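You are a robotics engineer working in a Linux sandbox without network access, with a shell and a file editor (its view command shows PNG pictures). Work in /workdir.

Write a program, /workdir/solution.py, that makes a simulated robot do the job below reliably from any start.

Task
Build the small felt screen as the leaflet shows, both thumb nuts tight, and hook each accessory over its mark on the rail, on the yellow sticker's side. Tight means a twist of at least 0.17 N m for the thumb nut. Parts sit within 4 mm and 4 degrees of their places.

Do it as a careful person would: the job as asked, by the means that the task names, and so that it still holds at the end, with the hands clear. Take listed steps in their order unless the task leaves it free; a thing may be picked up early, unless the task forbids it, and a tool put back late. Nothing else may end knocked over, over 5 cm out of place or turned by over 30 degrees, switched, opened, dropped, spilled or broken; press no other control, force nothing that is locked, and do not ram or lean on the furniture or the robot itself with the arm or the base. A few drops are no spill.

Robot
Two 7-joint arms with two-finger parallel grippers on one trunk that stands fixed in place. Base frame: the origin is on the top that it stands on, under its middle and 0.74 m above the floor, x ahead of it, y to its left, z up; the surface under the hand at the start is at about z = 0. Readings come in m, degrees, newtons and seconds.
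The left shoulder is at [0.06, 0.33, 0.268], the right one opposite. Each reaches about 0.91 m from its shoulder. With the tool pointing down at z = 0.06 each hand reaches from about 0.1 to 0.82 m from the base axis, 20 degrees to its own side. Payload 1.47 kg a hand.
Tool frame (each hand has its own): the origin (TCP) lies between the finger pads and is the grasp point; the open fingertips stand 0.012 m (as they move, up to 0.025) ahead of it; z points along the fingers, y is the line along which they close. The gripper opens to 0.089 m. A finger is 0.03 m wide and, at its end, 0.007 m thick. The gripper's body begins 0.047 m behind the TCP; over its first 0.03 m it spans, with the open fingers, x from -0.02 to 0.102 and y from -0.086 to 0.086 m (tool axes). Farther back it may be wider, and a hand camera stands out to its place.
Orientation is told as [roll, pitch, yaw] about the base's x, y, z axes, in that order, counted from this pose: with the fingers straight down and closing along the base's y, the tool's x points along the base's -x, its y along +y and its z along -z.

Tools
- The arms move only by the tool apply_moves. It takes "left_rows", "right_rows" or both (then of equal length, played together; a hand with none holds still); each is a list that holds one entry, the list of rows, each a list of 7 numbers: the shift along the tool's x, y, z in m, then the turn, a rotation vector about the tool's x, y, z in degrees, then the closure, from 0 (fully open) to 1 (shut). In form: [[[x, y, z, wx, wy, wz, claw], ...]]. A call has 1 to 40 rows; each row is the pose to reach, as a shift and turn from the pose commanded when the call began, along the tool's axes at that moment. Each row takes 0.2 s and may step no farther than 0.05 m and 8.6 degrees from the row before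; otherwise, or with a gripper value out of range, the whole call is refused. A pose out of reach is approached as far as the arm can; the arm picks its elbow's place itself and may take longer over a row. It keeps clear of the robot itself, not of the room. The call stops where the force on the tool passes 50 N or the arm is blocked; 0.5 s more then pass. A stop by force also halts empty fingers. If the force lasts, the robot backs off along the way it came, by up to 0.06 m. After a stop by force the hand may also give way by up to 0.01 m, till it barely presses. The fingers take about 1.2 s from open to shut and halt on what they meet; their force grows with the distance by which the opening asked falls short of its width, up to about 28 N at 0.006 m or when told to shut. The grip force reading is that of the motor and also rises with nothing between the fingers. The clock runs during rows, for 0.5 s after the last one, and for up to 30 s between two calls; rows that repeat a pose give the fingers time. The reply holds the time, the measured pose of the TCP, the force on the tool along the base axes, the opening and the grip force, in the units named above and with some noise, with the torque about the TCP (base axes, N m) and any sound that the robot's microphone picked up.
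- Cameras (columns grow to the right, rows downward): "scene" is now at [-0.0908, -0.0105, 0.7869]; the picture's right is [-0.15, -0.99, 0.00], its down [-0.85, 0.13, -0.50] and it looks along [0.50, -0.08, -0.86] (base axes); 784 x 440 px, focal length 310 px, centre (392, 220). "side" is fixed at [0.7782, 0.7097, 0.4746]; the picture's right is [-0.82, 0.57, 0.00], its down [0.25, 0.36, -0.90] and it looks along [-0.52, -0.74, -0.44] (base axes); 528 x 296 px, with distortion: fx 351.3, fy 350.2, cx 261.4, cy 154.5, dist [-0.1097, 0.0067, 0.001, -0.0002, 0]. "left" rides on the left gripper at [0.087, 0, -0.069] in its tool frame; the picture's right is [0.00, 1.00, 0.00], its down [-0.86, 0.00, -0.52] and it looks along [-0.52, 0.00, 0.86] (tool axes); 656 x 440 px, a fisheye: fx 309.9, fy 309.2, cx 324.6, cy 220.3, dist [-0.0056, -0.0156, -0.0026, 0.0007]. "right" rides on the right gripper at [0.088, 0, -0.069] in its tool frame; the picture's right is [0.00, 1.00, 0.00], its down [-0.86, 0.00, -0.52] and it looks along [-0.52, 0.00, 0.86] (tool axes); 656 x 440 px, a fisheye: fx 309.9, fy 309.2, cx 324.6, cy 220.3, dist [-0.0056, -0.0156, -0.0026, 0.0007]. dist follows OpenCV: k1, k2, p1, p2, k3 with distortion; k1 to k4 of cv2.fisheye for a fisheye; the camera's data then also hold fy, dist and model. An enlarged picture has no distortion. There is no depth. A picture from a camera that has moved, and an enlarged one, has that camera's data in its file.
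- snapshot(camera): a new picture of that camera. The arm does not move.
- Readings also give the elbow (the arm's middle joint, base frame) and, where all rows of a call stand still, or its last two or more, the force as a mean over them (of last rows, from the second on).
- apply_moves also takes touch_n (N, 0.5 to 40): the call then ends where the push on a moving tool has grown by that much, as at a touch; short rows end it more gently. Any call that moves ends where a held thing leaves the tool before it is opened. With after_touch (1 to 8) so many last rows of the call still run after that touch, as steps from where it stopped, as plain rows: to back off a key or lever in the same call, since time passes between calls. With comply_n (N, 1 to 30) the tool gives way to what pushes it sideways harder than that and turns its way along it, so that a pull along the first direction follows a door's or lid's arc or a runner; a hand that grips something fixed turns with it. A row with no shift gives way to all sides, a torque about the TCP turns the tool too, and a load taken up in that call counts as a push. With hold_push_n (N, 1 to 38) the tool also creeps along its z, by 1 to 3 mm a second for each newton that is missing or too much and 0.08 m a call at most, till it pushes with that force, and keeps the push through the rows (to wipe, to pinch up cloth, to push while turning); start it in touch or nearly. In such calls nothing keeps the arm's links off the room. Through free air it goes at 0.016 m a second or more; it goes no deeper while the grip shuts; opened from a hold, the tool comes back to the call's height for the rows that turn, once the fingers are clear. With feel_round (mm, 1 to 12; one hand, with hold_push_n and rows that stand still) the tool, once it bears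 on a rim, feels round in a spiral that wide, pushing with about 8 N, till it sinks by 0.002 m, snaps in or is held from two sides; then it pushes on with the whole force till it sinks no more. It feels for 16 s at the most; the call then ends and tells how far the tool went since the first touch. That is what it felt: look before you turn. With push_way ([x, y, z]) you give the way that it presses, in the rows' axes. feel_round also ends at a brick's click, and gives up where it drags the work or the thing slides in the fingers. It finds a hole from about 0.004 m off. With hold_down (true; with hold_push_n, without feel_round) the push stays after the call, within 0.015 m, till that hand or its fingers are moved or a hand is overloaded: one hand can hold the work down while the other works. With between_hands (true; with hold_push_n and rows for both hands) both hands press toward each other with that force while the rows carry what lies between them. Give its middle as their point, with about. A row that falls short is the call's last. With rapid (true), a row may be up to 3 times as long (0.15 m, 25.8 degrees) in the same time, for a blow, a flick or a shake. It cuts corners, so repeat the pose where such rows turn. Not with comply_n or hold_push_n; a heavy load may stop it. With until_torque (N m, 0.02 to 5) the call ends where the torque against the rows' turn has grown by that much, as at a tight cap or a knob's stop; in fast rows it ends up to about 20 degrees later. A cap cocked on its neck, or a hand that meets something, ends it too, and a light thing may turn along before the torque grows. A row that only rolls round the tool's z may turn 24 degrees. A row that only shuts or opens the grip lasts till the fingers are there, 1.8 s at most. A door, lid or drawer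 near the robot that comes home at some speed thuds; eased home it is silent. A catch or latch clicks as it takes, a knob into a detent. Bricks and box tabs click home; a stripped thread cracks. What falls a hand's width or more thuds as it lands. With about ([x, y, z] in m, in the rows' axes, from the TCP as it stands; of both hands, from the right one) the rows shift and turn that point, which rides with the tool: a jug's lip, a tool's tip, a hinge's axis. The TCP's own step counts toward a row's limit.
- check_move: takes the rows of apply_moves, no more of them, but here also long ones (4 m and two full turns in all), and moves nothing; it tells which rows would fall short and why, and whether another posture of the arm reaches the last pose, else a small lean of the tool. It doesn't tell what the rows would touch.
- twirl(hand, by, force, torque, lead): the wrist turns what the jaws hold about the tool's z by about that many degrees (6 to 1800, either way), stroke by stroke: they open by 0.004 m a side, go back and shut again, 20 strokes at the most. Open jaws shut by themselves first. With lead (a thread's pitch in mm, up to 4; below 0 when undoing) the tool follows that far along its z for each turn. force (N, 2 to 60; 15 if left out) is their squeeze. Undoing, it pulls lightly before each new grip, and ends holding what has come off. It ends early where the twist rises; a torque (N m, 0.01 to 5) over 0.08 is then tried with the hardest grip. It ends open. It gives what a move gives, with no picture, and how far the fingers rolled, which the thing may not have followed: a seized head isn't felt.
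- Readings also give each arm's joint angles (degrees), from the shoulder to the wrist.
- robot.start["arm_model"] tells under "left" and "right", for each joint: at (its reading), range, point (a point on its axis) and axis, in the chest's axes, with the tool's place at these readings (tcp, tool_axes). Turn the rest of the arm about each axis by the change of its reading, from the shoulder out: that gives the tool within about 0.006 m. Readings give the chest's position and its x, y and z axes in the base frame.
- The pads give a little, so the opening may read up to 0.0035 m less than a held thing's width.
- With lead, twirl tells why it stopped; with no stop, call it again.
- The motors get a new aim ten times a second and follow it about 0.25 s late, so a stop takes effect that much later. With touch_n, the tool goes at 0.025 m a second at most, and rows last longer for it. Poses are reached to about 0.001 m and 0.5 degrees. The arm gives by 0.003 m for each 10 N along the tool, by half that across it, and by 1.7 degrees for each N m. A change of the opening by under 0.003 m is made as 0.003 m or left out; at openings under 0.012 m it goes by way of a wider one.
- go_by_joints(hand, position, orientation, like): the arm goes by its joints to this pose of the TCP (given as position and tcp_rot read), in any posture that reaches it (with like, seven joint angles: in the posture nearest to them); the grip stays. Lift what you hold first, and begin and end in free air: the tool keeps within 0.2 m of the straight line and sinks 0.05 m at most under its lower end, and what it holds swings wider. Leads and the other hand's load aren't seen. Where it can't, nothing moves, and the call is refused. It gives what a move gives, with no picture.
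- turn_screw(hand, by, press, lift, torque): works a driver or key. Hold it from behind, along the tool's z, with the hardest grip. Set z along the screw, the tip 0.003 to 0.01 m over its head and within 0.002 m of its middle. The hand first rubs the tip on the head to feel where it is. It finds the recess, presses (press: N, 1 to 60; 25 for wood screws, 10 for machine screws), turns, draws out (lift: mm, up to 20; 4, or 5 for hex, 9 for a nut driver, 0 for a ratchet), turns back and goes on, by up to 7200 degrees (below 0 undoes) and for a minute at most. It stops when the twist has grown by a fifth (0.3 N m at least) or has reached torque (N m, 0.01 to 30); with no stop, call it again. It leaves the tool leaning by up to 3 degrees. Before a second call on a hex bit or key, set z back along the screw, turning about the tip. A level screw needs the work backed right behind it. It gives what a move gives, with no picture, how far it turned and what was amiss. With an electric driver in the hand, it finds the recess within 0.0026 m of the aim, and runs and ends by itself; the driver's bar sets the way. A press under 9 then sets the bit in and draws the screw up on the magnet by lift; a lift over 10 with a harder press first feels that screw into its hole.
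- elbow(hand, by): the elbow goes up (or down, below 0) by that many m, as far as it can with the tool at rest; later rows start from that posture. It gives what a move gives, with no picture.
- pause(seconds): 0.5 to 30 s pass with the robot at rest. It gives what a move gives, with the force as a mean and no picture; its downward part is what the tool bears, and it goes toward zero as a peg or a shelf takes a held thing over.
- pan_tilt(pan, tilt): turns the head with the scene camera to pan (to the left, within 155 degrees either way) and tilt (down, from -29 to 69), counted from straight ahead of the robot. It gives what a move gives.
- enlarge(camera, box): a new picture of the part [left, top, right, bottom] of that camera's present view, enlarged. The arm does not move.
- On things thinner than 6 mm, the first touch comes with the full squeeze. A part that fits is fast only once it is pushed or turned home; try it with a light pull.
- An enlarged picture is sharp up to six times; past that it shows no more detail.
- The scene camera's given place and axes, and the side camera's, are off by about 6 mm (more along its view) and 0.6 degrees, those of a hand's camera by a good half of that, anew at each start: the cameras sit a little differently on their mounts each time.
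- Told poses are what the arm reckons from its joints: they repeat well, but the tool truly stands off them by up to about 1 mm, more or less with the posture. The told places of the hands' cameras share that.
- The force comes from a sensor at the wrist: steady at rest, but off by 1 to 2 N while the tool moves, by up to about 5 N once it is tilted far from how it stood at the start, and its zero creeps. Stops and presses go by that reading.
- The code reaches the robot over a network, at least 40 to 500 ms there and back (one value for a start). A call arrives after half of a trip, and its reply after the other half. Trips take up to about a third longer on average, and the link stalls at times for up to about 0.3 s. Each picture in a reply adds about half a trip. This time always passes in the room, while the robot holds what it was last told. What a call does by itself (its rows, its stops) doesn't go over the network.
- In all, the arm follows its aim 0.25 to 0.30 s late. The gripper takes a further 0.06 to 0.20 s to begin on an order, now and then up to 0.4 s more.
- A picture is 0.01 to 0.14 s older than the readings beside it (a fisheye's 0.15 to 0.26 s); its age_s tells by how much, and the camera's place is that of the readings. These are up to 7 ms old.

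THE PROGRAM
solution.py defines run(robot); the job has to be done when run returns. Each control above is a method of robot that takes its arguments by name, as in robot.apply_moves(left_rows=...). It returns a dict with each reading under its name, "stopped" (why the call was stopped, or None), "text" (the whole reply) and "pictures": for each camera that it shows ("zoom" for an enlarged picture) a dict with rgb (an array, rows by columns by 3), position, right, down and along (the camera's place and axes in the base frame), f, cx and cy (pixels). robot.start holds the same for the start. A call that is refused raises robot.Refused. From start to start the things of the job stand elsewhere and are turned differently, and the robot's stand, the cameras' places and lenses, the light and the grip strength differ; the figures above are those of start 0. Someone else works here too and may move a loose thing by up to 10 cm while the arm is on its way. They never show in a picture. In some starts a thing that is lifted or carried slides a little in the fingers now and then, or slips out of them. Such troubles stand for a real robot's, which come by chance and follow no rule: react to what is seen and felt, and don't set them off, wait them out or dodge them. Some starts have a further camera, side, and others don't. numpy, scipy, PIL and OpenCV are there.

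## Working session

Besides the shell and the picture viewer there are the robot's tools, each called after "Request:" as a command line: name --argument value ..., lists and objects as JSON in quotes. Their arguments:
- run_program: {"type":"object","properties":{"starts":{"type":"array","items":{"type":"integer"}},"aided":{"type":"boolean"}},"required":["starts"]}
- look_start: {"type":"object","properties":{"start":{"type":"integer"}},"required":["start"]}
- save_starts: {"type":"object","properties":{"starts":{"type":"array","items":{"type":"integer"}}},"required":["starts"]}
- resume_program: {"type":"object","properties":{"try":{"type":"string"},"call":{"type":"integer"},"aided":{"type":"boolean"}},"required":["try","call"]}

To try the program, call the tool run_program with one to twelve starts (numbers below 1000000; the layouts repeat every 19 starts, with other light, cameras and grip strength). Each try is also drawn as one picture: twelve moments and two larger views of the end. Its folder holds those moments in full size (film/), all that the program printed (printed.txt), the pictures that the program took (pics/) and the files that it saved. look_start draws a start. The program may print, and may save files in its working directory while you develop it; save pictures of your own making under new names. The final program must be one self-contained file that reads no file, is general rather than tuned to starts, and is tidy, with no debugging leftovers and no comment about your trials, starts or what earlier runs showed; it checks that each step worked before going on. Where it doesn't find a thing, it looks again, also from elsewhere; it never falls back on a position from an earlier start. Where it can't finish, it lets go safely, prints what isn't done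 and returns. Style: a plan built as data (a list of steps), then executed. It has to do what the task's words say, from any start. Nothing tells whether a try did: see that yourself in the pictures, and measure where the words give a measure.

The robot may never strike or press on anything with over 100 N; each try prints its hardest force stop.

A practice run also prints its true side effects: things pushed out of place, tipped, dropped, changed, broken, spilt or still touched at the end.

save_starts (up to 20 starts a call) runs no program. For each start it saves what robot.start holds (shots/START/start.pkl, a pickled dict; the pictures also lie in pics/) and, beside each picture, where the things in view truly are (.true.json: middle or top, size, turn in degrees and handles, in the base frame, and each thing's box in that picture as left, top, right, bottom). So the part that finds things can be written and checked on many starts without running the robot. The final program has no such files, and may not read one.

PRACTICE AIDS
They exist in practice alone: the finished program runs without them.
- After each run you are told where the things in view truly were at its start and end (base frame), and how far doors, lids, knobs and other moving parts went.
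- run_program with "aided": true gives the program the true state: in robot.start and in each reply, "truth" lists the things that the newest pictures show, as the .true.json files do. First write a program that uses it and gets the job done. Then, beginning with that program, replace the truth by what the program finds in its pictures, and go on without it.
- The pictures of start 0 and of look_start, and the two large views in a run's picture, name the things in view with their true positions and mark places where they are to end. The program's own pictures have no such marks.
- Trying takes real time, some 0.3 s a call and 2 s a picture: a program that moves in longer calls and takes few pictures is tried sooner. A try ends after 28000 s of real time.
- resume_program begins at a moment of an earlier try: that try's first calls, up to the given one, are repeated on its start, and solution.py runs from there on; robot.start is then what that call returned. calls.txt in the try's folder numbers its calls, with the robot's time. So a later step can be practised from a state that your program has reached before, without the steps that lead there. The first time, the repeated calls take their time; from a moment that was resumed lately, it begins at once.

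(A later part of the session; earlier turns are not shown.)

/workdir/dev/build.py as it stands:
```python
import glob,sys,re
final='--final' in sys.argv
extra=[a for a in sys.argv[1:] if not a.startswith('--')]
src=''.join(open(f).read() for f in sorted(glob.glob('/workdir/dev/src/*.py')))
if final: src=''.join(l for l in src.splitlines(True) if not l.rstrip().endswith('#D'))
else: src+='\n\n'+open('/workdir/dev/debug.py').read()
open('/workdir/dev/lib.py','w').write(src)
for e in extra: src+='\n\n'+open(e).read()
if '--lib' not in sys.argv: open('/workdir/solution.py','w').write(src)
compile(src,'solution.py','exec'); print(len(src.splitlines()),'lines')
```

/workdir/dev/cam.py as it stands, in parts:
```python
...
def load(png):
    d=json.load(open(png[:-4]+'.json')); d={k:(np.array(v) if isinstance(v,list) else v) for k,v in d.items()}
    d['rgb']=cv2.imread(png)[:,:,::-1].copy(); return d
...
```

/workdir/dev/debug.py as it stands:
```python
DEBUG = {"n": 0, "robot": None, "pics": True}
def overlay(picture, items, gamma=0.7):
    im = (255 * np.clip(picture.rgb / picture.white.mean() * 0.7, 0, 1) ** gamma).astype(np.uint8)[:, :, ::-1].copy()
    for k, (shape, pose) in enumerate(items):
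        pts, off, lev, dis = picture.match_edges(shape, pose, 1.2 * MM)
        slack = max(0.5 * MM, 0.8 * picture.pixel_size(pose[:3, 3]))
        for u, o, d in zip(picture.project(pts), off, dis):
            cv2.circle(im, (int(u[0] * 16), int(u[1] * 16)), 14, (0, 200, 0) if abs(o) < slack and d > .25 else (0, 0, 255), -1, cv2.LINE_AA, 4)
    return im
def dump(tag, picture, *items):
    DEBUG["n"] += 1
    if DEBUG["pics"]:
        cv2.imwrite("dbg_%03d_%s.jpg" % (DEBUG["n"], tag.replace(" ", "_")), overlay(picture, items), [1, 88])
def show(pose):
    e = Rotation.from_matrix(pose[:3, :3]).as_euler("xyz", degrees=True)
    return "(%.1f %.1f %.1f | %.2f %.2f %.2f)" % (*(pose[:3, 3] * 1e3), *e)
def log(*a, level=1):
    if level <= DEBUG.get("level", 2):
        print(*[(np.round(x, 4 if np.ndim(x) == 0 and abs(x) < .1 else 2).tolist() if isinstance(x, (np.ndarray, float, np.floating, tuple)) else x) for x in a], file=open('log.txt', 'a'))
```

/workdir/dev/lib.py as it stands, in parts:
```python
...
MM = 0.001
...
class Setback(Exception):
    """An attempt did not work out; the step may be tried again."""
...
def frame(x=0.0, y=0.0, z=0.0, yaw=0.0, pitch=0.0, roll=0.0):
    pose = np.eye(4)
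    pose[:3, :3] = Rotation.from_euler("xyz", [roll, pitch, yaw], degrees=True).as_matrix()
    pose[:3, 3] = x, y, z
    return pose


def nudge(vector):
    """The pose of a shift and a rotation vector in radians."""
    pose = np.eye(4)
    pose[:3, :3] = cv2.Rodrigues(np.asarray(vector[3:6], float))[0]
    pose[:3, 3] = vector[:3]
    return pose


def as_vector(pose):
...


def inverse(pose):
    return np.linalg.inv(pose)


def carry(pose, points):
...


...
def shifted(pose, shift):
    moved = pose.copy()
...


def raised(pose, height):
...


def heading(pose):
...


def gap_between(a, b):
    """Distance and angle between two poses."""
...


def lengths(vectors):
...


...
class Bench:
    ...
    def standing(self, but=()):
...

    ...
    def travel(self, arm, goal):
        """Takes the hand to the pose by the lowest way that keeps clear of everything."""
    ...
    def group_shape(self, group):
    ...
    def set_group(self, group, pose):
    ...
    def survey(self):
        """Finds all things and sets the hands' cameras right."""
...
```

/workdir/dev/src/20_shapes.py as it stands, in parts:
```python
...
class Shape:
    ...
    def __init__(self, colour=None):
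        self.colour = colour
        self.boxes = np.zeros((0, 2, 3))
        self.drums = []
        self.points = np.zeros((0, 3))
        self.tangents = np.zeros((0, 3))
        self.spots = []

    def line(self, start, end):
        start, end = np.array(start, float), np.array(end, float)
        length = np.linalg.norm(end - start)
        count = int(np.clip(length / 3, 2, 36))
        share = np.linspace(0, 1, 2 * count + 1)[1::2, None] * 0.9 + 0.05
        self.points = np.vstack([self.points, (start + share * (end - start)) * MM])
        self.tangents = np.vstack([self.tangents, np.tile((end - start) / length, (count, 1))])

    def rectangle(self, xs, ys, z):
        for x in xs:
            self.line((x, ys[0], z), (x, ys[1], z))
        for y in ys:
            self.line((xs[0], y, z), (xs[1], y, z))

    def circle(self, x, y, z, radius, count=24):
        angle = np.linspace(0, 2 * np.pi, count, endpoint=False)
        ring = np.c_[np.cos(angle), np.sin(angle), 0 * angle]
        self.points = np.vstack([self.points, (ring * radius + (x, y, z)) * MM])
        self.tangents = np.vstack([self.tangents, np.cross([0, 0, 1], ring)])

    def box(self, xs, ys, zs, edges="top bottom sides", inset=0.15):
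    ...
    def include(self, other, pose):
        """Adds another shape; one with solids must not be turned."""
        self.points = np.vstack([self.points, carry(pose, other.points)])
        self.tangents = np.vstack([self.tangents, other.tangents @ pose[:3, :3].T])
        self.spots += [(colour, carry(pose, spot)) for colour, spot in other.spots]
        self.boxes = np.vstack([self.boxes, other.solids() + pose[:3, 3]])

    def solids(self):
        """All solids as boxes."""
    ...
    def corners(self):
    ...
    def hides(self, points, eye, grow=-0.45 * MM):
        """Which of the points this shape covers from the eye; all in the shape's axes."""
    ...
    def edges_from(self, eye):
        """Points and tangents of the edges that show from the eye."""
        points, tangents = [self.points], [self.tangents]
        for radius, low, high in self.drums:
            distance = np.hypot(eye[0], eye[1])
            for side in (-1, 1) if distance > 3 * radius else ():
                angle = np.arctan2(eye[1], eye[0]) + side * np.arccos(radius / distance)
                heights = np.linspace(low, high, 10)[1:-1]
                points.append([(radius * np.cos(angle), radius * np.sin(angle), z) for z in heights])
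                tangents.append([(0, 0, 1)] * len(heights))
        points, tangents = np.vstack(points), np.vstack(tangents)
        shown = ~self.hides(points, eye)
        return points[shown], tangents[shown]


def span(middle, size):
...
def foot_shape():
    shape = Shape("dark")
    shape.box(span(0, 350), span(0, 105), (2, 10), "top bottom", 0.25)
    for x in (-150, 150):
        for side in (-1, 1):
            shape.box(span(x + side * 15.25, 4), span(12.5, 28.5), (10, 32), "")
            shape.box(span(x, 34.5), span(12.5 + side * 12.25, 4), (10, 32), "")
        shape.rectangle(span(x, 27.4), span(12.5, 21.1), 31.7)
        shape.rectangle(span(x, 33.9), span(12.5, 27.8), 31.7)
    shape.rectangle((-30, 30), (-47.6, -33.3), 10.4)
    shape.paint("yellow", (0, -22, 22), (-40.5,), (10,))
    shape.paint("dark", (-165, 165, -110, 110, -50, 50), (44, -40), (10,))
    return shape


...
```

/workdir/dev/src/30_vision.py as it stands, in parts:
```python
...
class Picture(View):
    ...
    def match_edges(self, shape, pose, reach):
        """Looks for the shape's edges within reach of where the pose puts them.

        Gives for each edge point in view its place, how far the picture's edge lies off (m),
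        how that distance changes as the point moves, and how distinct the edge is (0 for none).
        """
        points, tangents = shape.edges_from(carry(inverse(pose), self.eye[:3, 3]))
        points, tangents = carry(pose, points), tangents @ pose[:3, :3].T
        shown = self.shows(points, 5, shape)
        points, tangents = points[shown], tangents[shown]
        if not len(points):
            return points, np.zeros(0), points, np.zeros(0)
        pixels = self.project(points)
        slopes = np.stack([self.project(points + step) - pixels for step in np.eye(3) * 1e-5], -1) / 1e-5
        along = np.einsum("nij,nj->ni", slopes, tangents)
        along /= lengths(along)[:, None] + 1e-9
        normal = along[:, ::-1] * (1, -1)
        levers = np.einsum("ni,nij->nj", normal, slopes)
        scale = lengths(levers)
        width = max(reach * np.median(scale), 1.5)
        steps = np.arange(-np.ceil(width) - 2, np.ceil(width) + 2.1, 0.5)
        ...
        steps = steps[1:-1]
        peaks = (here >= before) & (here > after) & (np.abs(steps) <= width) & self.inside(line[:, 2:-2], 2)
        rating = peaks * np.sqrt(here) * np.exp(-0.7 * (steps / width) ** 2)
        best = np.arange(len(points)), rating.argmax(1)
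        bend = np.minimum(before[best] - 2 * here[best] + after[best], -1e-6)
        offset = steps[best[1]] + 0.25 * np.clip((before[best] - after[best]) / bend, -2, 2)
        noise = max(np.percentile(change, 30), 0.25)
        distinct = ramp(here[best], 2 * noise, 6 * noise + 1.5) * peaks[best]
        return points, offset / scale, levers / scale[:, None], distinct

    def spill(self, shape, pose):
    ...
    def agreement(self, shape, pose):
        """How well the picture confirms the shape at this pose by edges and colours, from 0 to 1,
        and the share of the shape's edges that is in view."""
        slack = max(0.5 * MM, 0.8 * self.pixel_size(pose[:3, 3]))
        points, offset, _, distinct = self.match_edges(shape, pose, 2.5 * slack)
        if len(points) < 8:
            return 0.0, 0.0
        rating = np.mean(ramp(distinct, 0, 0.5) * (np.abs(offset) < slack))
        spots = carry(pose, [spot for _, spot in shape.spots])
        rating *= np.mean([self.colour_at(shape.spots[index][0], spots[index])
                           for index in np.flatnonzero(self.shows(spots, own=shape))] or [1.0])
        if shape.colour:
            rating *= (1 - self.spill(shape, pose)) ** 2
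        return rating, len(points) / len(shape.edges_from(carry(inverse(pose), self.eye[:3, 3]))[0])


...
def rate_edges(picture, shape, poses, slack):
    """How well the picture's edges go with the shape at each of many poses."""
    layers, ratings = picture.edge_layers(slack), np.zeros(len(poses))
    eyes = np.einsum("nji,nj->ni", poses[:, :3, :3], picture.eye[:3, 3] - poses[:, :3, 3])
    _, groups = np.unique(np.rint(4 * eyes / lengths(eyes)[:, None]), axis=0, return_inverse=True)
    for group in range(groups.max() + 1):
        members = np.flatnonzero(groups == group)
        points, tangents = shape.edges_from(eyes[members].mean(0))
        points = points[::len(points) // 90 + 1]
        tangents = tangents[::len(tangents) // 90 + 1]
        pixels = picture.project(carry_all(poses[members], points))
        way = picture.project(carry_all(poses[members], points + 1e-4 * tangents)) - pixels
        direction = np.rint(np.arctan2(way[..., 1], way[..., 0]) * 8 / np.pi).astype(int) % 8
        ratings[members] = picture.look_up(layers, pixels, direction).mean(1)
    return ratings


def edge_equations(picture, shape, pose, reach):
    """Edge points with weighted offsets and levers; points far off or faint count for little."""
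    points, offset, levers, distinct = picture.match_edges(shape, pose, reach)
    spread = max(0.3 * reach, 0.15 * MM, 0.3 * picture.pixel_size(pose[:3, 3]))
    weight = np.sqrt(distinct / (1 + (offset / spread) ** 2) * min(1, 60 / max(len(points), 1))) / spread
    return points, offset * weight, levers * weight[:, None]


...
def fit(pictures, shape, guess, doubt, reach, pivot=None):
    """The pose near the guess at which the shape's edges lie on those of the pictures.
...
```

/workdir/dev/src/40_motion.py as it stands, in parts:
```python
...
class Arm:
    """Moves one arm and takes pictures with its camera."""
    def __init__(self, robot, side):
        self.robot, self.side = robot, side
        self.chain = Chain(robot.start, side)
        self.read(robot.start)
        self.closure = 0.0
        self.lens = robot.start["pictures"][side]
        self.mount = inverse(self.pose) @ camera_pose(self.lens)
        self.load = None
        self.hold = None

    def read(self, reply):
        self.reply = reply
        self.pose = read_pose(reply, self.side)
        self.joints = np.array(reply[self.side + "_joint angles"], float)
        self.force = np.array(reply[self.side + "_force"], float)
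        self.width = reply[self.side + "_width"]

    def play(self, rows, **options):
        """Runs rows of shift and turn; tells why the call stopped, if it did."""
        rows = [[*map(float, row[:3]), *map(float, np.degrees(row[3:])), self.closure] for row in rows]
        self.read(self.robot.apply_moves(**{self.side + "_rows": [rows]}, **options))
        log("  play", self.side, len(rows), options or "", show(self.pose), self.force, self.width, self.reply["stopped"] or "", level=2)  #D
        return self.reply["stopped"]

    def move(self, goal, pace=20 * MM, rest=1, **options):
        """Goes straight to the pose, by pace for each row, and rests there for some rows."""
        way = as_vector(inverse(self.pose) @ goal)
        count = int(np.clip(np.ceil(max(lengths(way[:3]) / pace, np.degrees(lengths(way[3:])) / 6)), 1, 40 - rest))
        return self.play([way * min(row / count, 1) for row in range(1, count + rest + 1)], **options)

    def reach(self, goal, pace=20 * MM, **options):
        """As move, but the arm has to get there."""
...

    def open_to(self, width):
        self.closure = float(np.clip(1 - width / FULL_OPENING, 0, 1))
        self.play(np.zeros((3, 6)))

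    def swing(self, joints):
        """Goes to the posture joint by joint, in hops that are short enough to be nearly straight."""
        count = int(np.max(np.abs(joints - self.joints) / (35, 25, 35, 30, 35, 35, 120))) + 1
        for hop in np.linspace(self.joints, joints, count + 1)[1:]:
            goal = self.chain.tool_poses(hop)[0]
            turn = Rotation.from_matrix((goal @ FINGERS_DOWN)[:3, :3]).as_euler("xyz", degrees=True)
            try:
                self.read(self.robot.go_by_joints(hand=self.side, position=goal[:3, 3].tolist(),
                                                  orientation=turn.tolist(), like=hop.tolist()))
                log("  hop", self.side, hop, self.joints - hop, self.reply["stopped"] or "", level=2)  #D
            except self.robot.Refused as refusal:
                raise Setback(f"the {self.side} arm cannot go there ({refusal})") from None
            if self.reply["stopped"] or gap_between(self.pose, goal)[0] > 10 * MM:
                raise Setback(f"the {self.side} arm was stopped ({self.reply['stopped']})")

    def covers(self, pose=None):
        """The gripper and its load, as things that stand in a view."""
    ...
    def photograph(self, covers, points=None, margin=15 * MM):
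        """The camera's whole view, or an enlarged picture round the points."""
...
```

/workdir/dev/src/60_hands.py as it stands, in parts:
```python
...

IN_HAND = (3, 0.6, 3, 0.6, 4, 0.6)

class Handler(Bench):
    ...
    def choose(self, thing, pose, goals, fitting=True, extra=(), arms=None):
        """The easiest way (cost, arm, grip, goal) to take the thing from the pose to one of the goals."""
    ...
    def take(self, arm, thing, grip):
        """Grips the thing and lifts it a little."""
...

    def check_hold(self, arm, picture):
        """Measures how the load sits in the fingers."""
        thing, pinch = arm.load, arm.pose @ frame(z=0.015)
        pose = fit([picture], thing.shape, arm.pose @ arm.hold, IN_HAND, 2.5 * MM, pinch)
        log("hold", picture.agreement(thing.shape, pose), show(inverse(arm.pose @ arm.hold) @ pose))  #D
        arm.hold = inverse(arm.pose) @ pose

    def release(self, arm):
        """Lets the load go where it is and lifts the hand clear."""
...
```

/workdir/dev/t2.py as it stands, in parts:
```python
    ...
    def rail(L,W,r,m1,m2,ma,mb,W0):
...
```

```bash
cd /workdir && sed 's/, 0\.0/,0/g; s/, /,/g' runs/012_start0/log.txt | cut -c1-170
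```

```text
travel left (196.9 705.8 400.0 | 180.00 -22.00 70.00) gap 0.0648 here 0.1
travel right (320.0 0.0 250.0 | -180.00 0.00 -94.00) gap 0.1 here 0.1
cmd [0.0,0,0] [0.0,0,0] err [-0.09,0.11,-0.1] [-0.0,0,-0.1] [47.9,-10.5,3.5,124.7,0.9,65.5,145.4]
cmd [0.0,0,0] [0.0,0,0] err [-0.09,0.11,-0.1] [-0.0,0,-0.1] [47.9,-10.5,3.5,124.7,0.9,65.5,145.4]
cmd [0.0,0,0] [0.0,0,0] err [-0.1,01,-0.1] [-0.0,0,-0.1] [47.9,-10.5,3.5,124.7,0.9,65.5,145.4]
cmd [0.0,0,0] [0.0,0,0.2] err [-0.09,0.11,-0.1] [-0.0,0,-0.3] [47.9,-10.5,3.5,124.7,0.9,65.5,145.4]
cmd [0.0,0,0] [0.0,0,0.4] err [-0.09,0.11,-0.1] [-0.0,0,-0.5] [47.9,-10.5,3.5,124.7,0.9,65.5,145.4]
cmd [0.0,0,0] [0.0,0,0.6] err [-0.1,01,-0.1] [0.0,0,-0.1] [47.9,-10.5,3.6,124.7,0.9,65.5,145.9]
cmd [0.0,0,0] [0.0,0,0.8] err [-0.1,01,-0.1] [0.0,0,-0.4] [47.9,-10.5,3.6,124.7,0.9,65.5,145.9]
cmd [0.0,0,0] [0.0,0,1.0] err [0.09,-0.11,-1.0] [0.01,-0.1,-0.0] [47.8,-10.5,3.6,124.6,0.9,65.6,146.4]
cmd [0.0,0,0] [0.0,0,1.2] err [0.1,-0.01,-0.8] [0.0,-0.0,-0.3] [47.8,-10.5,3.6,124.6,0.9,65.6,146.4]
cmd [0.0,0,0] [0.0,0,1.4] err [0.1,-0.01,-0.8] [0.0,-0.0,-0.5] [47.8,-10.5,3.6,124.6,0.9,65.6,146.4]
cmd [0.0,0,0] [0.0,0,1.2] err [0.09,-0.11,-0.9] [0.0,-0.0,-0.3] [47.8,-10.5,3.6,124.6,0.9,65.6,146.4]
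cmd [0.0,0,0] [0.0,0,1.0] err [0.1,-0.01,-0.8] [0.0,-0.0,-0.1] [47.8,-10.5,3.6,124.6,0.9,65.6,146.4]
cmd [0.0,0,0] [0.0,0,0.8] err [0.1,-0.01,-0.8] [0.0,0,-0.4] [47.8,-10.5,3.6,124.6,0.9,65.6,145.9]
cmd [0.0,0,0] [0.0,0,0.6] err [0.1,-0.01,-0.8] [0.0,0,-0.1] [47.8,-10.5,3.6,124.6,0.9,65.6,145.9]
cmd [0.0,0,0] [0.0,0,0.4] err [0.09,-0.11,-0.8] [0.0,0,0.1] [47.8,-10.5,3.6,124.6,0.9,65.6,145.9]
cmd [0.0,0,0] [0.0,0,0.2] err [0.1,-0.01,-0.8] [-0.0,0,-0.3] [47.9,-10.5,3.5,124.6,0.9,65.6,145.4]
cmd [0.0,0,0] [0.0,0,0] err [0.1,-0.01,-0.8] [-0.0,0,-0.1] [47.9,-10.5,3.5,124.6,0.9,65.6,145.4]
cmd [0.0,0,0] [0.0,0,-0.2] err [0.1,-0.01,-0.7] [-0.0,-0.0,-0.4] [47.9,-10.5,3.5,124.6,0.9,65.6,144.9]
cmd [0.0,0,0] [0.0,0,-0.4] err [0.1,-0.01,-0.7] [-0.0,-0.0,-0.1] [47.9,-10.5,3.5,124.6,0.9,65.6,144.9]
cmd [0.0,0,0] [0.0,0,-0.6] err [0.1,-0.01,-0.7] [-0.0,-0.0,0.1] [47.9,-10.5,3.5,124.6,0.9,65.6,144.9]
cmd [0.0,0.3,0] [0.0,0,-0.6] err [0.1,-0.31,-0.7] [-0.0,-0.0,0] [47.9,-10.5,3.5,124.6,0.9,65.6,144.9]
cmd [0.0,0.6,0] [0.0,0,-0.6] err [0.1,-0.61,-0.7] [-0.0,-0.0,0.1] [47.9,-10.5,3.5,124.6,0.9,65.6,144.9]
cmd [0.0,0.9,0] [0.0,0,-0.6] err [0.18,0.19,-0.8] [-0.0,-0.0,0] [47.9,-10.6,3.6,124.7,1.0,65.6,145.0]
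cmd [0.0,1.2,0] [0.0,0,-0.6] err [0.17,-0.21,-0.8] [-0.0,-0.0,0.1] [47.9,-10.6,3.6,124.7,1.0,65.6,145.0]
cmd [0.0,1.5,0] [0.0,0,-0.6] err [0.17,-0.51,-0.8] [-0.0,-0.0,0] [47.9,-10.6,3.6,124.7,1.0,65.6,145.0]
cmd [0.0,1.8,0] [0.0,0,-0.6] err [0.17,-0.91,-0.8] [-0.0,-0.0,0] [47.9,-10.6,3.6,124.7,1.0,65.6,145.0]
cmd [0.0,2.1,0] [0.0,0,-0.6] err [-0.14,02,-0.8] [-0.0,-0.0,0] [48.0,-10.7,3.7,124.8,1.0,65.6,145.1]
cmd [0.0,1.8,0] [0.0,0,-0.6] err [-0.15,0.22,-0.9] [-0.0,-0.0,0.1] [48.0,-10.7,3.7,124.8,1.0,65.6,145.1]
cmd [0.0,1.5,0] [0.0,0,-0.6] err [0.06,-0.7,-0.9] [-0.0,-0.0,0.1] [47.9,-10.6,3.6,124.7,1.0,65.6,145.0]
cmd [0.0,1.2,0] [0.0,0,-0.6] err [0.06,-0.4,-0.8] [-0.0,-0.0,0] [47.9,-10.6,3.6,124.7,1.0,65.6,145.0]
cmd [0.0,0.9,0] [0.0,0,-0.6] err [0.07,-0.0,-0.8] [-0.0,-0.0,0] [47.9,-10.6,3.6,124.7,1.0,65.6,145.0]
cmd [0.0,0.6,0] [0.0,0,-0.6] err [0.1,-0.61,-0.8] [-0.0,-0.0,0.1] [47.8,-10.5,3.6,124.6,0.9,65.6,144.9]
cmd [0.0,0.3,0] [0.0,0,-0.6] err [0.1,-0.21,-0.8] [-0.0,-0.0,0] [47.9,-10.5,3.6,124.6,0.9,65.6,144.9]
cmd [0.0,0,0] [0.0,0,-0.6] err [0.1,09,-0.8] [-0.0,-0.0,0.1] [47.9,-10.5,3.6,124.6,0.9,65.6,144.9]
cmd [0.0,-0.3,0] [0.0,0,-0.6] err [0.1,0.39,-0.8] [-0.0,-0.0,0.1] [47.9,-10.5,3.6,124.6,0.9,65.6,144.9]
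cmd [0.0,-0.6,0] [0.0,0,-0.6] err [0.5,-0.64,-0.8] [-0.0,-0.0,0.1] [47.8,-10.4,3.5,124.5,0.9,65.6,144.8]
cmd [0.0,-0.9,0] [0.0,0,-0.6] err [0.51,-0.24,-0.8] [-0.0,-0.0,0.1] [47.8,-10.4,3.5,124.5,0.9,65.6,144.8]
cmd [0.0,-0.9,1.5] [0.0,0,-0.6] err [0.53,-0.14,-0.1] [-0.0,-0.0,0.1] [47.8,-10.3,3.5,124.8,0.9,65.2,144.8]
cmd [0.0,-0.9,3.0] [0.0,0,-0.6] err [0.23,-0.22,-0.6] [-0.0,-0.0,0.1] [47.8,-10.2,3.5,124.9,0.9,65.0,144.8]
cmd [0.0,-0.9,4.5] [0.0,0,-0.6] err [0.24,-0.12,-0.8] [-0.0,-0.0,0.1] [47.8,-10.2,3.6,125.0,0.9,64.9,144.8]
cmd [0.0,-0.9,6.0] [0.0,0,-0.6] err [0.34,-0.23,-0.5] [-0.0,-0.0,0] [47.7,-10.1,3.6,125.3,0.9,64.5,144.8]
cmd [0.0,-0.9,7.5] [0.0,0,-0.6] err [0.35,-0.23,-0.8] [-0.0,-0.0,0] [47.7,-10.0,3.6,125.4,0.9,64.3,144.8]
cmd [0.0,-0.9,9.0] [0.0,0,-0.6] err [-0.05,-0.3,-0.1] [-0.0,-0.0,0] [47.7,-9.9,3.6,125.7,0.9,64.0,144.8]
cmd [0.0,-0.9,10.5] [0.0,0,-0.6] err [0.25,-0.42,-0.7] [-0.0,-0.0,0] [47.7,-9.9,3.6,125.8,0.9,63.8,144.8]
cmd [0.0,-0.9,12.0] [0.0,0,-0.6] err [0.16,-0.41,-0.9] [-0.0,-0.0,0] [47.7,-9.8,3.6,125.9,0.9,63.6,144.8]
cmd [0.0,-0.9,13.5] [0.0,0,-0.6] err [0.07,-0.3,-0.7] [-0.0,-0.0,0] [47.7,-9.7,3.7,126.2,0.9,63.3,144.8]
cmd [0.0,-0.9,15.0] [0.0,0,-0.6] err [-0.01,-0.1,-1.0] [-0.0,-0.0,0.1] [47.7,-9.7,3.7,126.3,0.9,63.1,144.8]
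cmd [0.0,-0.9,13.5] [0.0,0,-0.6] err [0.17,-0.31,-0.4] [-0.0,-0.1,0] [47.6,-9.8,3.7,126.2,0.9,63.3,144.8]
cmd [0.0,-0.9,12.0] [0.0,0,-0.6] err [0.08,-0.1,-1.2] [-0.0,-0.1,0.1] [47.6,-9.9,3.7,126.0,0.9,63.6,144.8]
cmd [0.0,-0.9,10.5] [0.0,0,-0.6] err [0.16,-0.31,-0.4] [-0.0,-0.1,0.1] [47.6,-9.9,3.7,125.8,1.0,63.8,144.8]
cmd [0.0,-0.9,9.0] [0.0,0,-0.6] err [0.15,-0.31,-0.9] [-0.0,-0.1,0.1] [47.6,-10.0,3.7,125.6,1.0,64.1,144.8]
cmd [0.0,-0.9,17.0] [0.0,0,-0.6] err [0.07,-0.5,-1.1] [-0.0,-0.0,0] [47.5,-9.5,3.8,126.5,1.0,62.8,144.8]
cmd [0.0,-0.9,9.0] [0.0,0,-0.6] err [0.03,-0.5,-0.5] [-0.0,-0.0,0.1] [47.4,-9.9,3.9,125.6,1.0,64.0,144.8]
cmd [0.0,-0.9,17.0] [0.0,0,-0.6] err [-0.32,-0.47,-0.2] [-0.0,-0.0,0] [47.4,-9.5,4.0,126.6,1.0,62.6,144.8]
cmd [0.0,-0.9,9.0] [0.0,0,-0.6] err [0.44,-0.44,-0.2] [-0.0,-0.1,0.1] [47.3,-10.0,4.0,125.7,1.0,64.0,144.7]
cmd [0.0,-0.9,17.0] [0.0,0,-0.6] err [0.09,-0.3,-0.8] [-0.0,-0.0,0.1] [47.2,-9.6,4.1,126.5,1.0,62.8,144.7]
cmd [0.0,-0.9,9.0] [0.0,0,-0.6] err [-0.14,-0.19,-0.5] [-0.0,-0.1,0.1] [47.1,-10.0,4.2,125.6,1.0,64.0,144.7]
cmd [0.0,-0.9,17.0] [0.0,0,-0.6] err [-0.01,-0.3,-0.4] [-0.0,-0.0,0] [47.1,-9.6,4.3,126.6,1.0,62.7,144.7]
cmd [0.0,-0.9,9.0] [0.0,0,-0.6] err [0.36,-0.13,-0.9] [-0.0,-0.1,0.1] [47.0,-10.0,4.3,125.6,1.1,64.1,144.7]
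cmd [0.0,-0.9,9.0] [0.0,0,1.4] err [0.26,-0.12,-0.8] [0.01,-0.0,-0.4] [46.8,-10.0,4.5,125.6,1.1,64.1,146.2]
cmd [0.0,-0.9,9.0] [0.0,0,-0.6] err [0.26,-0.12,-0.8] [-0.0,-0.1,0] [46.9,-10.0,4.4,125.6,1.1,64.1,144.7]
cmd [0.0,-0.9,9.0] [0.0,0,1.4] err [0.26,-0.12,-0.7] [0.01,-0.1,-0.4] [46.7,-10.0,4.5,125.6,1.1,64.1,146.2]
cmd [0.0,-0.9,9.0] [0.0,0,-0.6] err [0.26,-0.12,-0.7] [-0.0,-0.1,0] [46.8,-10.0,4.5,125.6,1.1,64.1,144.7]
cmd [0.0,-0.9,9.0] [0.0,0,1.4] err [0.26,-0.12,-0.6] [0.01,-0.1,-0.4] [46.7,-10.0,4.6,125.6,1.1,64.1,146.2]
cmd [0.0,-0.9,9.0] [0.0,0,-0.6] err [0.26,-0.12,-0.6] [-0.0,-0.1,0.1] [46.8,-10.0,4.5,125.6,1.1,64.1,144.7]
cmd [0.0,-0.9,9.0] [0.0,0,1.4] err [0.26,-0.12,-0.6] [0.01,-0.1,-0.4] [46.6,-10.0,4.7,125.7,1.1,64.0,146.2]
cmd [0.0,-0.9,9.0] [0.0,0,-0.6] err [0.27,-0.12,-0.5] [-0.0,-0.1,0.1] [46.7,-10.0,4.6,125.7,1.1,64.0,144.7]
[ 0.3157 -0.0881  0.3089] [-9.976e-01  6.880e-02  2.000e-04] [ 0.0358  0.5216 -0.8525]
[ 0.3157 -0.0881  0.3089] [-9.976e-01  6.890e-02  2.000e-04] [ 0.0359  0.5216 -0.8525]
[ 0.3157 -0.0881  0.3089] [-9.976e-01  6.890e-02  2.000e-04] [ 0.0359  0.5216 -0.8525]
```

```bash
cd /workdir
python3 - <<'EOF'
import re
p='dev/src/40_motion.py'; s=open(p).read()
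s=s.replace('''        self.read(robot.start)
        self.closure = 0.0
''','''        self.read(robot.start)
        self.aim = self.pose
        self.closure = 0.0
''')
s=s.replace('''        self.force = np.array(reply[self.side + "_force"], float)
''','''        self.force = np.array(reply.get(self.side + "_mean force", reply[self.side + "_force"]), float)
''')
s=s.replace('''        rows = [[*map(float, row[:3]), *map(float, np.degrees(row[3:])), self.closure] for row in rows]
        self.read(self.robot.apply_moves(**{self.side + "_rows": [rows]}, **options))
''','''        aim = self.aim @ nudge(rows[-1])
        rows = [[*map(float, row[:3]), *map(float, np.degrees(row[3:])), self.closure] for row in rows]
        self.read(self.robot.apply_moves(**{self.side + "_rows": [rows]}, **options))
        distance, angle = gap_between(self.pose, aim)
        pressing = lengths(self.force - before) > 1.5 and distance < 8 * MM
        kept = pressing or (distance < 1.6 * MM and angle < 0.7)
        self.aim = aim if kept and not self.reply["stopped"] else self.pose
''').replace('''        aim = self.aim @ nudge(rows[-1])
''','''        aim, before = self.aim @ nudge(rows[-1]), self.force
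''')
s=s.replace('''        way = as_vector(inverse(self.pose) @ goal)
        count = int(np.clip''','''        way = as_vector(inverse(self.aim) @ goal)
        count = int(np.clip''')
s=s.replace('''                log("  hop"''','''                self.aim = self.pose
                log("  hop"''')
s=s.replace('''    def open_to(self, width):''','''    def steer(self, goal, point, pace=2 * MM, **options):
        """Goes to the pose, and shifts the hand till the point (in its axes) is over its place."""
        aim = goal
        for _ in range(3):
            self.reach(aim, pace, **options)
            miss = (carry(goal, point) - carry(self.pose, point)) * (1, 1, 0)
            if np.abs(miss).max() < 0.55 * MM:
                break
            aim = shifted(aim, miss * 0.8)

    def open_to(self, width):''')
open(p,'w').write(s)

p='dev/src/20_shapes.py'; s=open(p).read()
s=s.replace('''        self.tangents = np.zeros((0, 3))
        self.spots = []

    def line(self, start, end):
        start, end = np.array(start, float), np.array(end, float)
        length = np.linalg.norm(end - start)
        count = int(np.clip(length / 3, 2, 36))
        share = np.linspace(0, 1, 2 * count + 1)[1::2, None] * 0.9 + 0.05
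        self.points = np.vstack([self.points, (start + share * (end - start)) * MM])
        self.tangents = np.vstack([self.tangents, np.tile((end - start) / length, (count, 1))])
''','''        self.tangents = np.zeros((0, 3))
        self.labels = np.zeros(0, int)
        self.spots = []

    def add_edges(self, points, tangents, labels=0):
        """Points with the same label belong to one edge."""
        labels = np.broadcast_to(labels, len(points)) + self.labels.max(initial=0) + 1
        self.points = np.vstack([self.points, points])
        self.tangents = np.vstack([self.tangents, np.broadcast_to(tangents, np.shape(points))])
        self.labels = np.r_[self.labels, labels]

    def line(self, start, end):
        start, end = np.array(start, float), np.array(end, float)
        length = np.linalg.norm(end - start)
        count = int(np.clip(length / 3, 3, 36))
        share = np.linspace(0, 1, 2 * count + 1)[1::2, None] * 0.9 + 0.05
        self.add_edges((start + share * (end - start)) * MM, (end - start) / length, np.arange(count) // 18)
''')
s=s.replace('''        self.points = np.vstack([self.points, (ring * radius + (x, y, z)) * MM])
        self.tangents = np.vstack([self.tangents, np.cross([0, 0, 1], ring)])
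''','''        self.add_edges((ring * radius + (x, y, z)) * MM, np.cross([0, 0, 1], ring), np.arange(count) * 4 // count)
''')
s=s.replace('''        self.points = np.vstack([self.points, carry(pose, other.points)])
        self.tangents = np.vstack([self.tangents, other.tangents @ pose[:3, :3].T])
''','''        self.add_edges(carry(pose, other.points), other.tangents @ pose[:3, :3].T, other.labels)
''')
s=s.replace('''        """Points and tangents of the edges that show from the eye."""
        points, tangents = [self.points], [self.tangents]
''','''        """Points, tangents and labels of the edges that show from the eye."""
        points, tangents, labels = [self.points], [self.tangents], [self.labels]
''').replace('''                tangents.append([(0, 0, 1)] * len(heights))
        points, tangents = np.vstack(points), np.vstack(tangents)
        shown = ~self.hides(points, eye)
        return points[shown], tangents[shown]
''','''                tangents.append([(0, 0, 1)] * len(heights))
                labels.append([labels[-1][-1] + 1] * len(heights))
        points, tangents, labels = np.vstack(points), np.vstack(tangents), np.concatenate(labels)
        shown = ~self.hides(points, eye)
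        return points[shown], tangents[shown], labels[shown]
''')
s=s.replace('''        """Adds another shape; one with solids must not be turned."""''','''        """Adds another shape; one with solids may be turned by quarter turns only."""''')
s=s.replace('''        self.boxes = np.vstack([self.boxes, other.solids() + pose[:3, 3]])
''','''        self.boxes = np.vstack([self.boxes, np.sort(carry(pose, other.solids()), axis=1)])
''')
s=s.replace('''        shape.rectangle(span(x, 33.9), span(12.5, 27.8), 31.7)
''','''        shape.rectangle(span(x, 33.9), span(12.5, 27.8), 31.7)
        shape.rectangle(span(x, 34.5), span(12.5, 28.5), 10.1)
''')
open(p,'w').write(s)

p='dev/src/30_vision.py'; s=open(p).read()
s=s.replace('''        how that distance changes as the point moves, and how distinct the edge is (0 for none).
        """
        points, tangents = shape.edges_from(''','''        how that distance changes as the point moves, how distinct the edge is (0 for none), and
        how many points share its edge.
        """
        points, tangents, labels = shape.edges_from(''')
s=s.replace('''        points, tangents = points[shown], tangents[shown]
        if not len(points):
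            return points, np.zeros(0), points, np.zeros(0)
''','''        points, tangents, labels = points[shown], tangents[shown], labels[shown]
        if not len(points):
            return points, np.zeros(0), points, np.zeros(0), labels
''')
s=s.replace('''levers / scale[:, None], distinct
''','''levers / scale[:, None], distinct, np.bincount(labels)[labels]
''')
s=s.replace('points, offset, _, distinct = self.match_edges','points, offset, _, distinct, _ = self.match_edges')
s=s.replace('points, tangents = shape.edges_from(eyes[members].mean(0))','points, tangents, _ = shape.edges_from(eyes[members].mean(0))')
s=s.replace('points, offset, levers, distinct = picture.match_edges','points, offset, levers, distinct, company = picture.match_edges')
s=s.replace('''* min(1, 60 / max(len(points), 1))) / spread''','''* 2 / np.maximum(company, 3)) / spread''')
open(p,'w').write(s)
p='dev/debug.py'; s=open(p).read()
s=s.replace('pts, off, lev, dis = picture','pts, off, lev, dis, _ = picture')
s+='''

class Counting:
    """dev: counts calls so that a checkpoint knows its call number"""
    def __init__(self, robot, n=0):
        self._r, self.n = robot, n
        self.start, self.Refused = robot.start, robot.Refused
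    def __getattr__(self, name):
        f = getattr(self._r, name)
        def call(**k):
            self.n += 1
            r = f(**k)
            for t in r.get("truth") or []: DEBUG.setdefault("truth", {})[(t["name"], round(t["centre"][1], 1) if "post" in t["name"] or "nut" in t["name"] else 0)] = t
            return r
        return call
def checkpoint(b, tag):
    import pickle
    state = dict(n=b.robot.n, things={k: t.pose for k, t in b.things.items()},
                 arms=[dict(mount=a.mount, aim=a.aim, closure=a.closure, hold=a.hold, load=a.load and a.load.name, reply={k: v for k, v in a.reply.items() if k not in ("pictures",)}) for a in b.arms],
                 start=DEBUG["start"], extra={k: v for k, v in b.__dict__.items() if k in ("built",)})
    pickle.dump(state, open("ck_%s.pkl" % tag.replace(" ", "_"), "wb")); log("CHECKPOINT", tag, "call", b.robot.n)
def begin(cls, robot):
    """dev: a fresh worker, or one restored from /workdir/dev/resume.txt"""
    import pickle, os
    path = open("/workdir/dev/resume.txt").read().strip() if os.path.exists("/workdir/dev/resume.txt") else ""
    r = Counting(robot)
    if not path:
        DEBUG["start"] = robot.start
        return cls(r), False
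    st = pickle.load(open("/workdir/" + path, "rb"))
    r.start = DEBUG["start"] = st["start"]; r.n = st["n"]
    b = cls(r)
    for k, p in st["things"].items(): b.things[k].pose = p
    for a, d in zip(b.arms, st["arms"]):
        a.read(d["reply"]); a.mount, a.aim, a.closure, a.hold = d["mount"], d["aim"], d["closure"], d["hold"]
        a.load = d["load"] and b.things[d["load"]]
    b.__dict__.update(st["extra"])
    return b, True
'''
open(p,'w').write(s)
EOF
cat > dev/src/70_job.py <<'EOF'
# ---------------------------------------------------------------- fitting the parts

ACROSS = [(0, 0), (0, 1), (0, -1), (0, 2), (0, -2)]
AROUND = [(0, 0), *((1.8 * np.cos(angle), 1.8 * np.sin(angle)) for angle in np.arange(6) * np.pi / 3)]


class Builder(Handler):
    """Sets the parts into the screen; built maps those that are in to their places on the foot."""

    def __init__(self, robot):
        super().__init__(robot)
        self.grudges = {}
        self.built = {"foot": frame()}

    @property
    def foot(self):
        return self.things["foot"].pose

    def locate_screen(self, arm, place, points, margin):
        """Brings the screen's pose up to date by a picture round some points in the foot's axes."""
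        others = [(thing.shape, thing.pose) for thing in self.standing() if thing.name not in self.built]
        picture = arm.photograph(others, carry(self.foot, points), margin)
        shape = self.group_shape(self.built) if len(self.built) > 1 else self.things["foot"].shape
        pose = fit([picture], shape, self.foot, (2, 2, 0.7, 0.08, 0.08, 0.2), 2.5 * MM, self.foot @ place)
        log("screen", picture.agreement(shape, pose), show(inverse(self.foot @ place) @ pose @ place))  #D
        dump("screen", picture, (shape, pose), *([(arm.load.shape, arm.pose @ arm.hold)] if arm.load else []))  #D
        self.set_group(self.built, pose)
        return picture

    def peck(self, arm, pose, point, offsets, depth=3.5 * MM):
        """Lowers the load's point into an opening whose mouth it touches at the pose, trying
        one offset (mm, in the foot's axes) after the other. Gives the shift that let it in."""
        point = carry(arm.hold, point)
        for offset in offsets:
            shift = self.foot[:3, :2] @ offset * MM
            arm.steer(raised(shifted(pose, shift), 2.5 * MM) @ inverse(arm.hold), point)
            free, above = arm.force[2], arm.aim
            stopped = arm.move(raised(above, -2.5 * MM - depth), 1 * MM, rest=2, touch_n=2.5)
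            log("peck", offset, "at", (carry(arm.pose, point) - carry(pose @ inverse(arm.hold), point)) @ self.foot[:3, :3] * 1e3, arm.force[2] - free, arm.reply[arm.side + "_torque"], bool(stopped))  #D
            if not stopped and arm.force[2] - free < 0.8:
                return shift
            arm.reach(above, 2 * MM)
        raise Setback(f"the {arm.load.name} does not go in")

    def press_home(self, arm, place, force=4, **options):
        """Lowers the load till it bears; it must then be at its place."""
        goal = self.foot @ place
        drop = (arm.pose @ arm.hold - goal)[2, 3] + 4 * MM
        arm.move(raised(arm.aim, -drop), 1 * MM, rest=0, touch_n=force, **options)
        miss = inverse(goal) @ arm.pose @ arm.hold
        log("home", show(miss), arm.force, arm.reply["stopped"])  #D
        return miss[2, 3] < 2.5 * MM

    def plant(self, arm, place):
        """Sets a post into its socket."""
        for height in (45 * MM, 26 * MM):
            arm.steer(raised(self.foot @ place, height) @ inverse(arm.hold), arm.hold[:3, 3], 4 * MM)
            picture = self.locate_screen(arm, place, carry(place, (0, 0, 0.025)), 50 * MM)
            self.check_hold(arm, [picture, arm.photograph(self.covers())])
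        arm.steer(raised(self.foot @ place, 24.5 * MM) @ inverse(arm.hold), arm.hold[:3, 3])
        if not self.press_home(arm, place):
            arm.play(np.zeros((3, 6)), hold_push_n=8, feel_round=3)
            log("felt", arm.reply.get("the %s tool went since the first touch" % arm.side))  #D
            if not self.press_home(arm, place, 8):
                raise Setback("the post does not go in")

    def lower_by_ends(self, arm, place, mouth, reach, inset, offsets):
        """Brings a long part down between or onto the posts, one end after the other."""
        ahead = np.sign((self.foot @ place @ inverse(arm.hold))[:3, 0] @ self.foot[:3, 0])
        above = frame(z=mouth)
        self.travel(arm, self.foot @ above @ frame(ahead * 0.08, 0.05, 0.045) @ frame(*place[:2, 3], 0, heading(place)) @ inverse(arm.hold))
        picture = self.locate_screen(arm, place, [(x, 0.0125, 0.165) for x in (-0.15, 0.15)], 30 * MM)
        self.locate_screen(arm, place, [(ahead * 0.15, 0.0125, 0.165)], 40 * MM)
        self.check_hold(arm, [picture])
        level = frame(*place[:2, 3], mouth, heading(place))
        end = np.array([ahead * np.cos(np.radians(heading(place))) * reach, 0, 0])
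        slope = frame(*end) @ frame(pitch=np.sign(end[0]) * 1.8) @ frame(*-end)
        first = self.foot @ level @ frame(-np.sign(end[0]) * inset) @ slope
        arm.reach(raised(first, 15 * MM) @ inverse(arm.hold), 8 * MM)
        self.peck(arm, first, end, offsets)
        second = self.foot @ level @ frame(np.sign(end[0]) * inset * 0.6) @ slope
        second = raised(second, (self.foot @ level)[2, 3] - carry(second, -end)[2])
        shift = self.peck(arm, second, -end, offsets)
        self.locate_screen(arm, place, [(0, 0.0125, 0.165)], 200 * MM)
        arm.reach(raised(shifted(self.foot @ level, shift / 2), -9 * MM) @ inverse(arm.hold), 1 * MM, touch_n=5)

    def slide_in(self, arm, place):
        """Slides a panel down the posts' grooves."""
        self.lower_by_ends(arm, place, 0.165, 0.142, 2 * MM, ACROSS)
        arm.move(raised(self.foot @ place, 6 * MM) @ inverse(arm.hold), 3 * MM, touch_n=6)
        if not self.press_home(arm, place):
            raise Setback("the panel sticks")

    def lay_on(self, arm, place):
        """Lays the rail over the posts' studs."""
        self.lower_by_ends(arm, place, 0.188, 0.15, 0, AROUND)
        if not self.press_home(arm, place):
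            raise Setback("the rail sticks")

    def screw_on(self, arm, place):
        """Runs a thumb nut down its stud and tightens it."""
        for height in (35 * MM, 14 * MM):
            arm.steer(raised(self.foot @ place, height) @ inverse(arm.hold), arm.hold[:3, 3], 4 * MM)
            picture = self.locate_screen(arm, place, place[:3, 3], 45 * MM)
            self.check_hold(arm, [picture])
        arm.steer(raised(self.foot @ place, 11.5 * MM) @ inverse(arm.hold), arm.hold[:3, 3])
        self.press_home(arm, place, 3)
        self.locate_screen(arm, place, place[:3, 3], 45 * MM)
        checkpoint(self, "nut on")  #D
        for _ in range(4):
            arm.read(self.robot.twirl(hand=arm.side, by=1800, torque=0.24, lead=1.0))
            arm.aim = arm.pose
            log(arm.reply["text"].split("head pan")[1], show(inverse(self.foot @ place) @ arm.pose @ arm.hold), arm.force, arm.width)  #D
            self.locate_screen(arm, place, place[:3, 3], 45 * MM)
            if arm.reply["stopped"]:
                break

    def hook_on(self, arm, place):
        """Hangs an accessory on the rail."""
        for height in (105 * MM, 50 * MM):
            arm.steer(raised(self.foot @ place @ frame(y=-8 * MM), height) @ inverse(arm.hold), arm.hold[:3, 3], 6 * MM)
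            picture = self.locate_screen(arm, place, [(place[0, 3], 0.0125, 0.19)], 70 * MM)
            self.check_hold(arm, [picture])
        arm.reach(raised(self.foot @ place @ frame(y=-4 * MM), 19 * MM) @ inverse(arm.hold), 3 * MM, touch_n=4)
        arm.move(raised(self.foot @ place @ frame(y=1.3 * MM), 18 * MM) @ inverse(arm.hold), 1 * MM, rest=2)
        log("against", arm.force)  #D
        self.locate_screen(arm, place, [(place[0, 3], 0.0125, 0.19)], 70 * MM)
        if not self.press_home(arm, place):
            raise Setback("the hook does not go over the rail")

    def perform(self, step):
        thing = self.things[step.part]
        goals = [self.foot @ step.place @ frame(yaw=turn) for turn in thing.turns]
        cost, arm, grip, goal = self.choose(thing, thing.pose, goals)
        log("CHOICE", step.part, cost, arm and (arm.side, show(grip.pose)))  #D
        place = inverse(self.foot) @ goal
        self.take(arm, thing, grip)
        self.travel(arm, raised(goal @ inverse(arm.hold), step.approach))
        checkpoint(self, "held " + step.part)  #D
        step.method(self, arm, place)
        self.release(arm)
        self.built[step.part] = step.place
        self.set_group(self.built, self.foot)
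        self.locate_screen(arm, place, carry(place, thing.shape.corners()), 30 * MM)


@dataclass
class Step:
    part: str
    method: object
    place: np.ndarray
    approach: float


def spot(x, z):
    return frame(x * MM, 12.5 * MM, z * MM)


PLAN = [
    Step("first post", Builder.plant, spot(-150, 10), 0.06),
    Step("second post", Builder.plant, spot(150, 10), 0.06),
    Step("grey panel", Builder.slide_in, spot(0, 32), 0.18),
    Step("blue panel", Builder.slide_in, spot(0, 98), 0.114),
    Step("rail", Builder.lay_on, spot(0, 165), 0.06),
    Step("first nut", Builder.screw_on, spot(-150, 179), 0.05),
    Step("second nut", Builder.screw_on, spot(150, 179), 0.05),
    Step("card pocket", Builder.hook_on, spot(-33, 182 - 68), 0.11),
    Step("pen cup", Builder.hook_on, spot(-99, 182 - 93), 0.11),
    Step("headset hook", Builder.hook_on, spot(99, 182 - 73), 0.11),
    Step("clip dish", Builder.hook_on, spot(33, 182 - 53), 0.11),
]
EOF
python3 - <<'EOF'
p='/workdir/dev/src/60_hands.py'; s=open(p).read()
s=s.replace('IN_HAND = (3, 0.6, 3, 0.6, 4, 0.6)','IN_HAND = (1, 0.4, 0.4, 0.3, 0.5, 0.3)')
s=s.replace('''    def check_hold(self, arm, picture):''','''    def check_hold(self, arm, pictures):''')
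s=s.replace('''        pose = fit([picture], thing.shape, arm.pose @ arm.hold, IN_HAND, 2.5 * MM, pinch)
        log("hold", picture.agreement(thing.shape, pose), show(inverse(arm.pose @ arm.hold) @ pose))  #D
''','''        pose = fit(pictures, thing.shape, arm.pose @ arm.hold, IN_HAND, 2.5 * MM, pinch)
        log("hold", pictures[0].agreement(thing.shape, pose), show(inverse(arm.pose @ arm.hold) @ pose))  #D
''')
open(p,'w').write(s)
EOF
cat > dev/x4.py <<'EOF'
def run(robot):
    b, resumed = begin(Builder, robot)
    if not resumed:
        b.survey(); checkpoint(b, "survey")
    for step in PLAN:
        if step.part in b.built: continue
        try:
            b.perform(step)
        except Setback as e:
            log("SETBACK", str(e)); print(step.part, e); return
        checkpoint(b, step.part)
EOF
: > dev/resume.txt; python3 dev/build.py dev/x4.py
```

```text
1486 lines
```

Request:
run_program --starts '[0]'

```text
start 0: the program crashed; ended at 139 s after 78 calls; force stops 0; side effects: none; picture: runs/013_start0/film.png
truly, at the start (base frame, m): screen foot middle [0.315, -0.002, 0.016], turned -94.0 degrees; grooved post middle [0.405, -0.431, 0.101], turned -70.0 degrees; grooved post middle [0.47, -0.407, 0.101], turned -70.0 degrees; grey felt panel middle [0.376, -0.324, 0.045], turned 0.0 degrees; blue felt panel middle [0.376, -0.276, 0.045], turned 0.0 degrees; top rail middle [0.411, -0.08, 0.007], turned -89.0 degrees; pen cup middle [0.554, 0.354, 0.047], turned 100.0 degrees; card pocket middle [0.16, 0.014, 0.034], turned 38.0 degrees; clip dish middle [0.216, 0.302, 0.027], turned -62.0 degrees; headset hook middle [0.507, 0.272, 0.037], turned -69.0 degrees; thumb nut middle [0.167, 0.129, 0.011], turned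 93.0 degrees; thumb nut middle [0.331, 0.391, 0.011], turned 13.0 degrees; leaflet middle [0.592, -0.033, 0.133], turned -88.0 degrees; panel holder middle [0.376, -0.3, 0.014], turned -90.0 degrees; post holder middle [0.437, -0.419, 0.014], turned -70.0 degrees
truly, at the end (base frame, m): screen foot middle [0.315, -0.002, 0.016], turned -94.0 degrees; grooved post middle [0.405, -0.431, 0.101], turned -70.0 degrees; grooved post middle [0.47, -0.407, 0.101], turned -70.0 degrees; grey felt panel middle [0.376, -0.324, 0.045], turned 0.0 degrees; blue felt panel middle [0.376, -0.276, 0.045], turned 0.0 degrees; top rail middle [0.411, -0.08, 0.007], turned -89.0 degrees; pen cup middle [0.554, 0.354, 0.047], turned 100.0 degrees; card pocket middle [0.16, 0.014, 0.034], turned 38.0 degrees; clip dish middle [0.216, 0.302, 0.027], turned -62.0 degrees; headset hook middle [0.507, 0.272, 0.037], turned -69.0 degrees; thumb nut middle [0.167, 0.129, 0.011], turned 93.0 degrees; thumb nut middle [0.331, 0.391, 0.011], turned 13.0 degrees; panel holder middle [0.376, -0.3, 0.014], turned -90.0 degrees; leaflet middle [0.592, -0.033, 0.133], turned -88.0 degrees; post holder middle [0.437, -0.419, 0.014], turned -70.0 degrees
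Traceback (most recent call last):
  File "solution.py", line 1483, in run
    b.perform(step)
    ~~~~~~~~~^^^^^^
  File "solution.py", line 1378, in perform
    log("CHOICE", step.part, cost, arm and (arm.side, show(grip.pose)))  #D
    ~~~^^^^^^^^^^^^^^^^^^^^^^^^^^^^^^^^^^^^^^^^^^^^^^^^^^^^^^^^^^^^^^^^
  File "solution.py", line 1435, in log
    print(*[(np.round(x, 4 if np.ndim(x) == 0 and abs(x) < .1 else 2).tolist() if isinstance(x, (np.ndarray, float, np.floating, tuple)) else x) for x in a], file=open('log.txt', 'a'))
             ~~~~~~~~^^^^^^^^^^^^^^^^^^^^^^^^^^^^^^^^^^^^^^^^^^^^^^^^
numpy._core._exceptions._UFuncNoLoopError: ufunc 'multiply' did not contain a loop with signature matching types (dtype('<U35'), dtype('float64')) -> None
```

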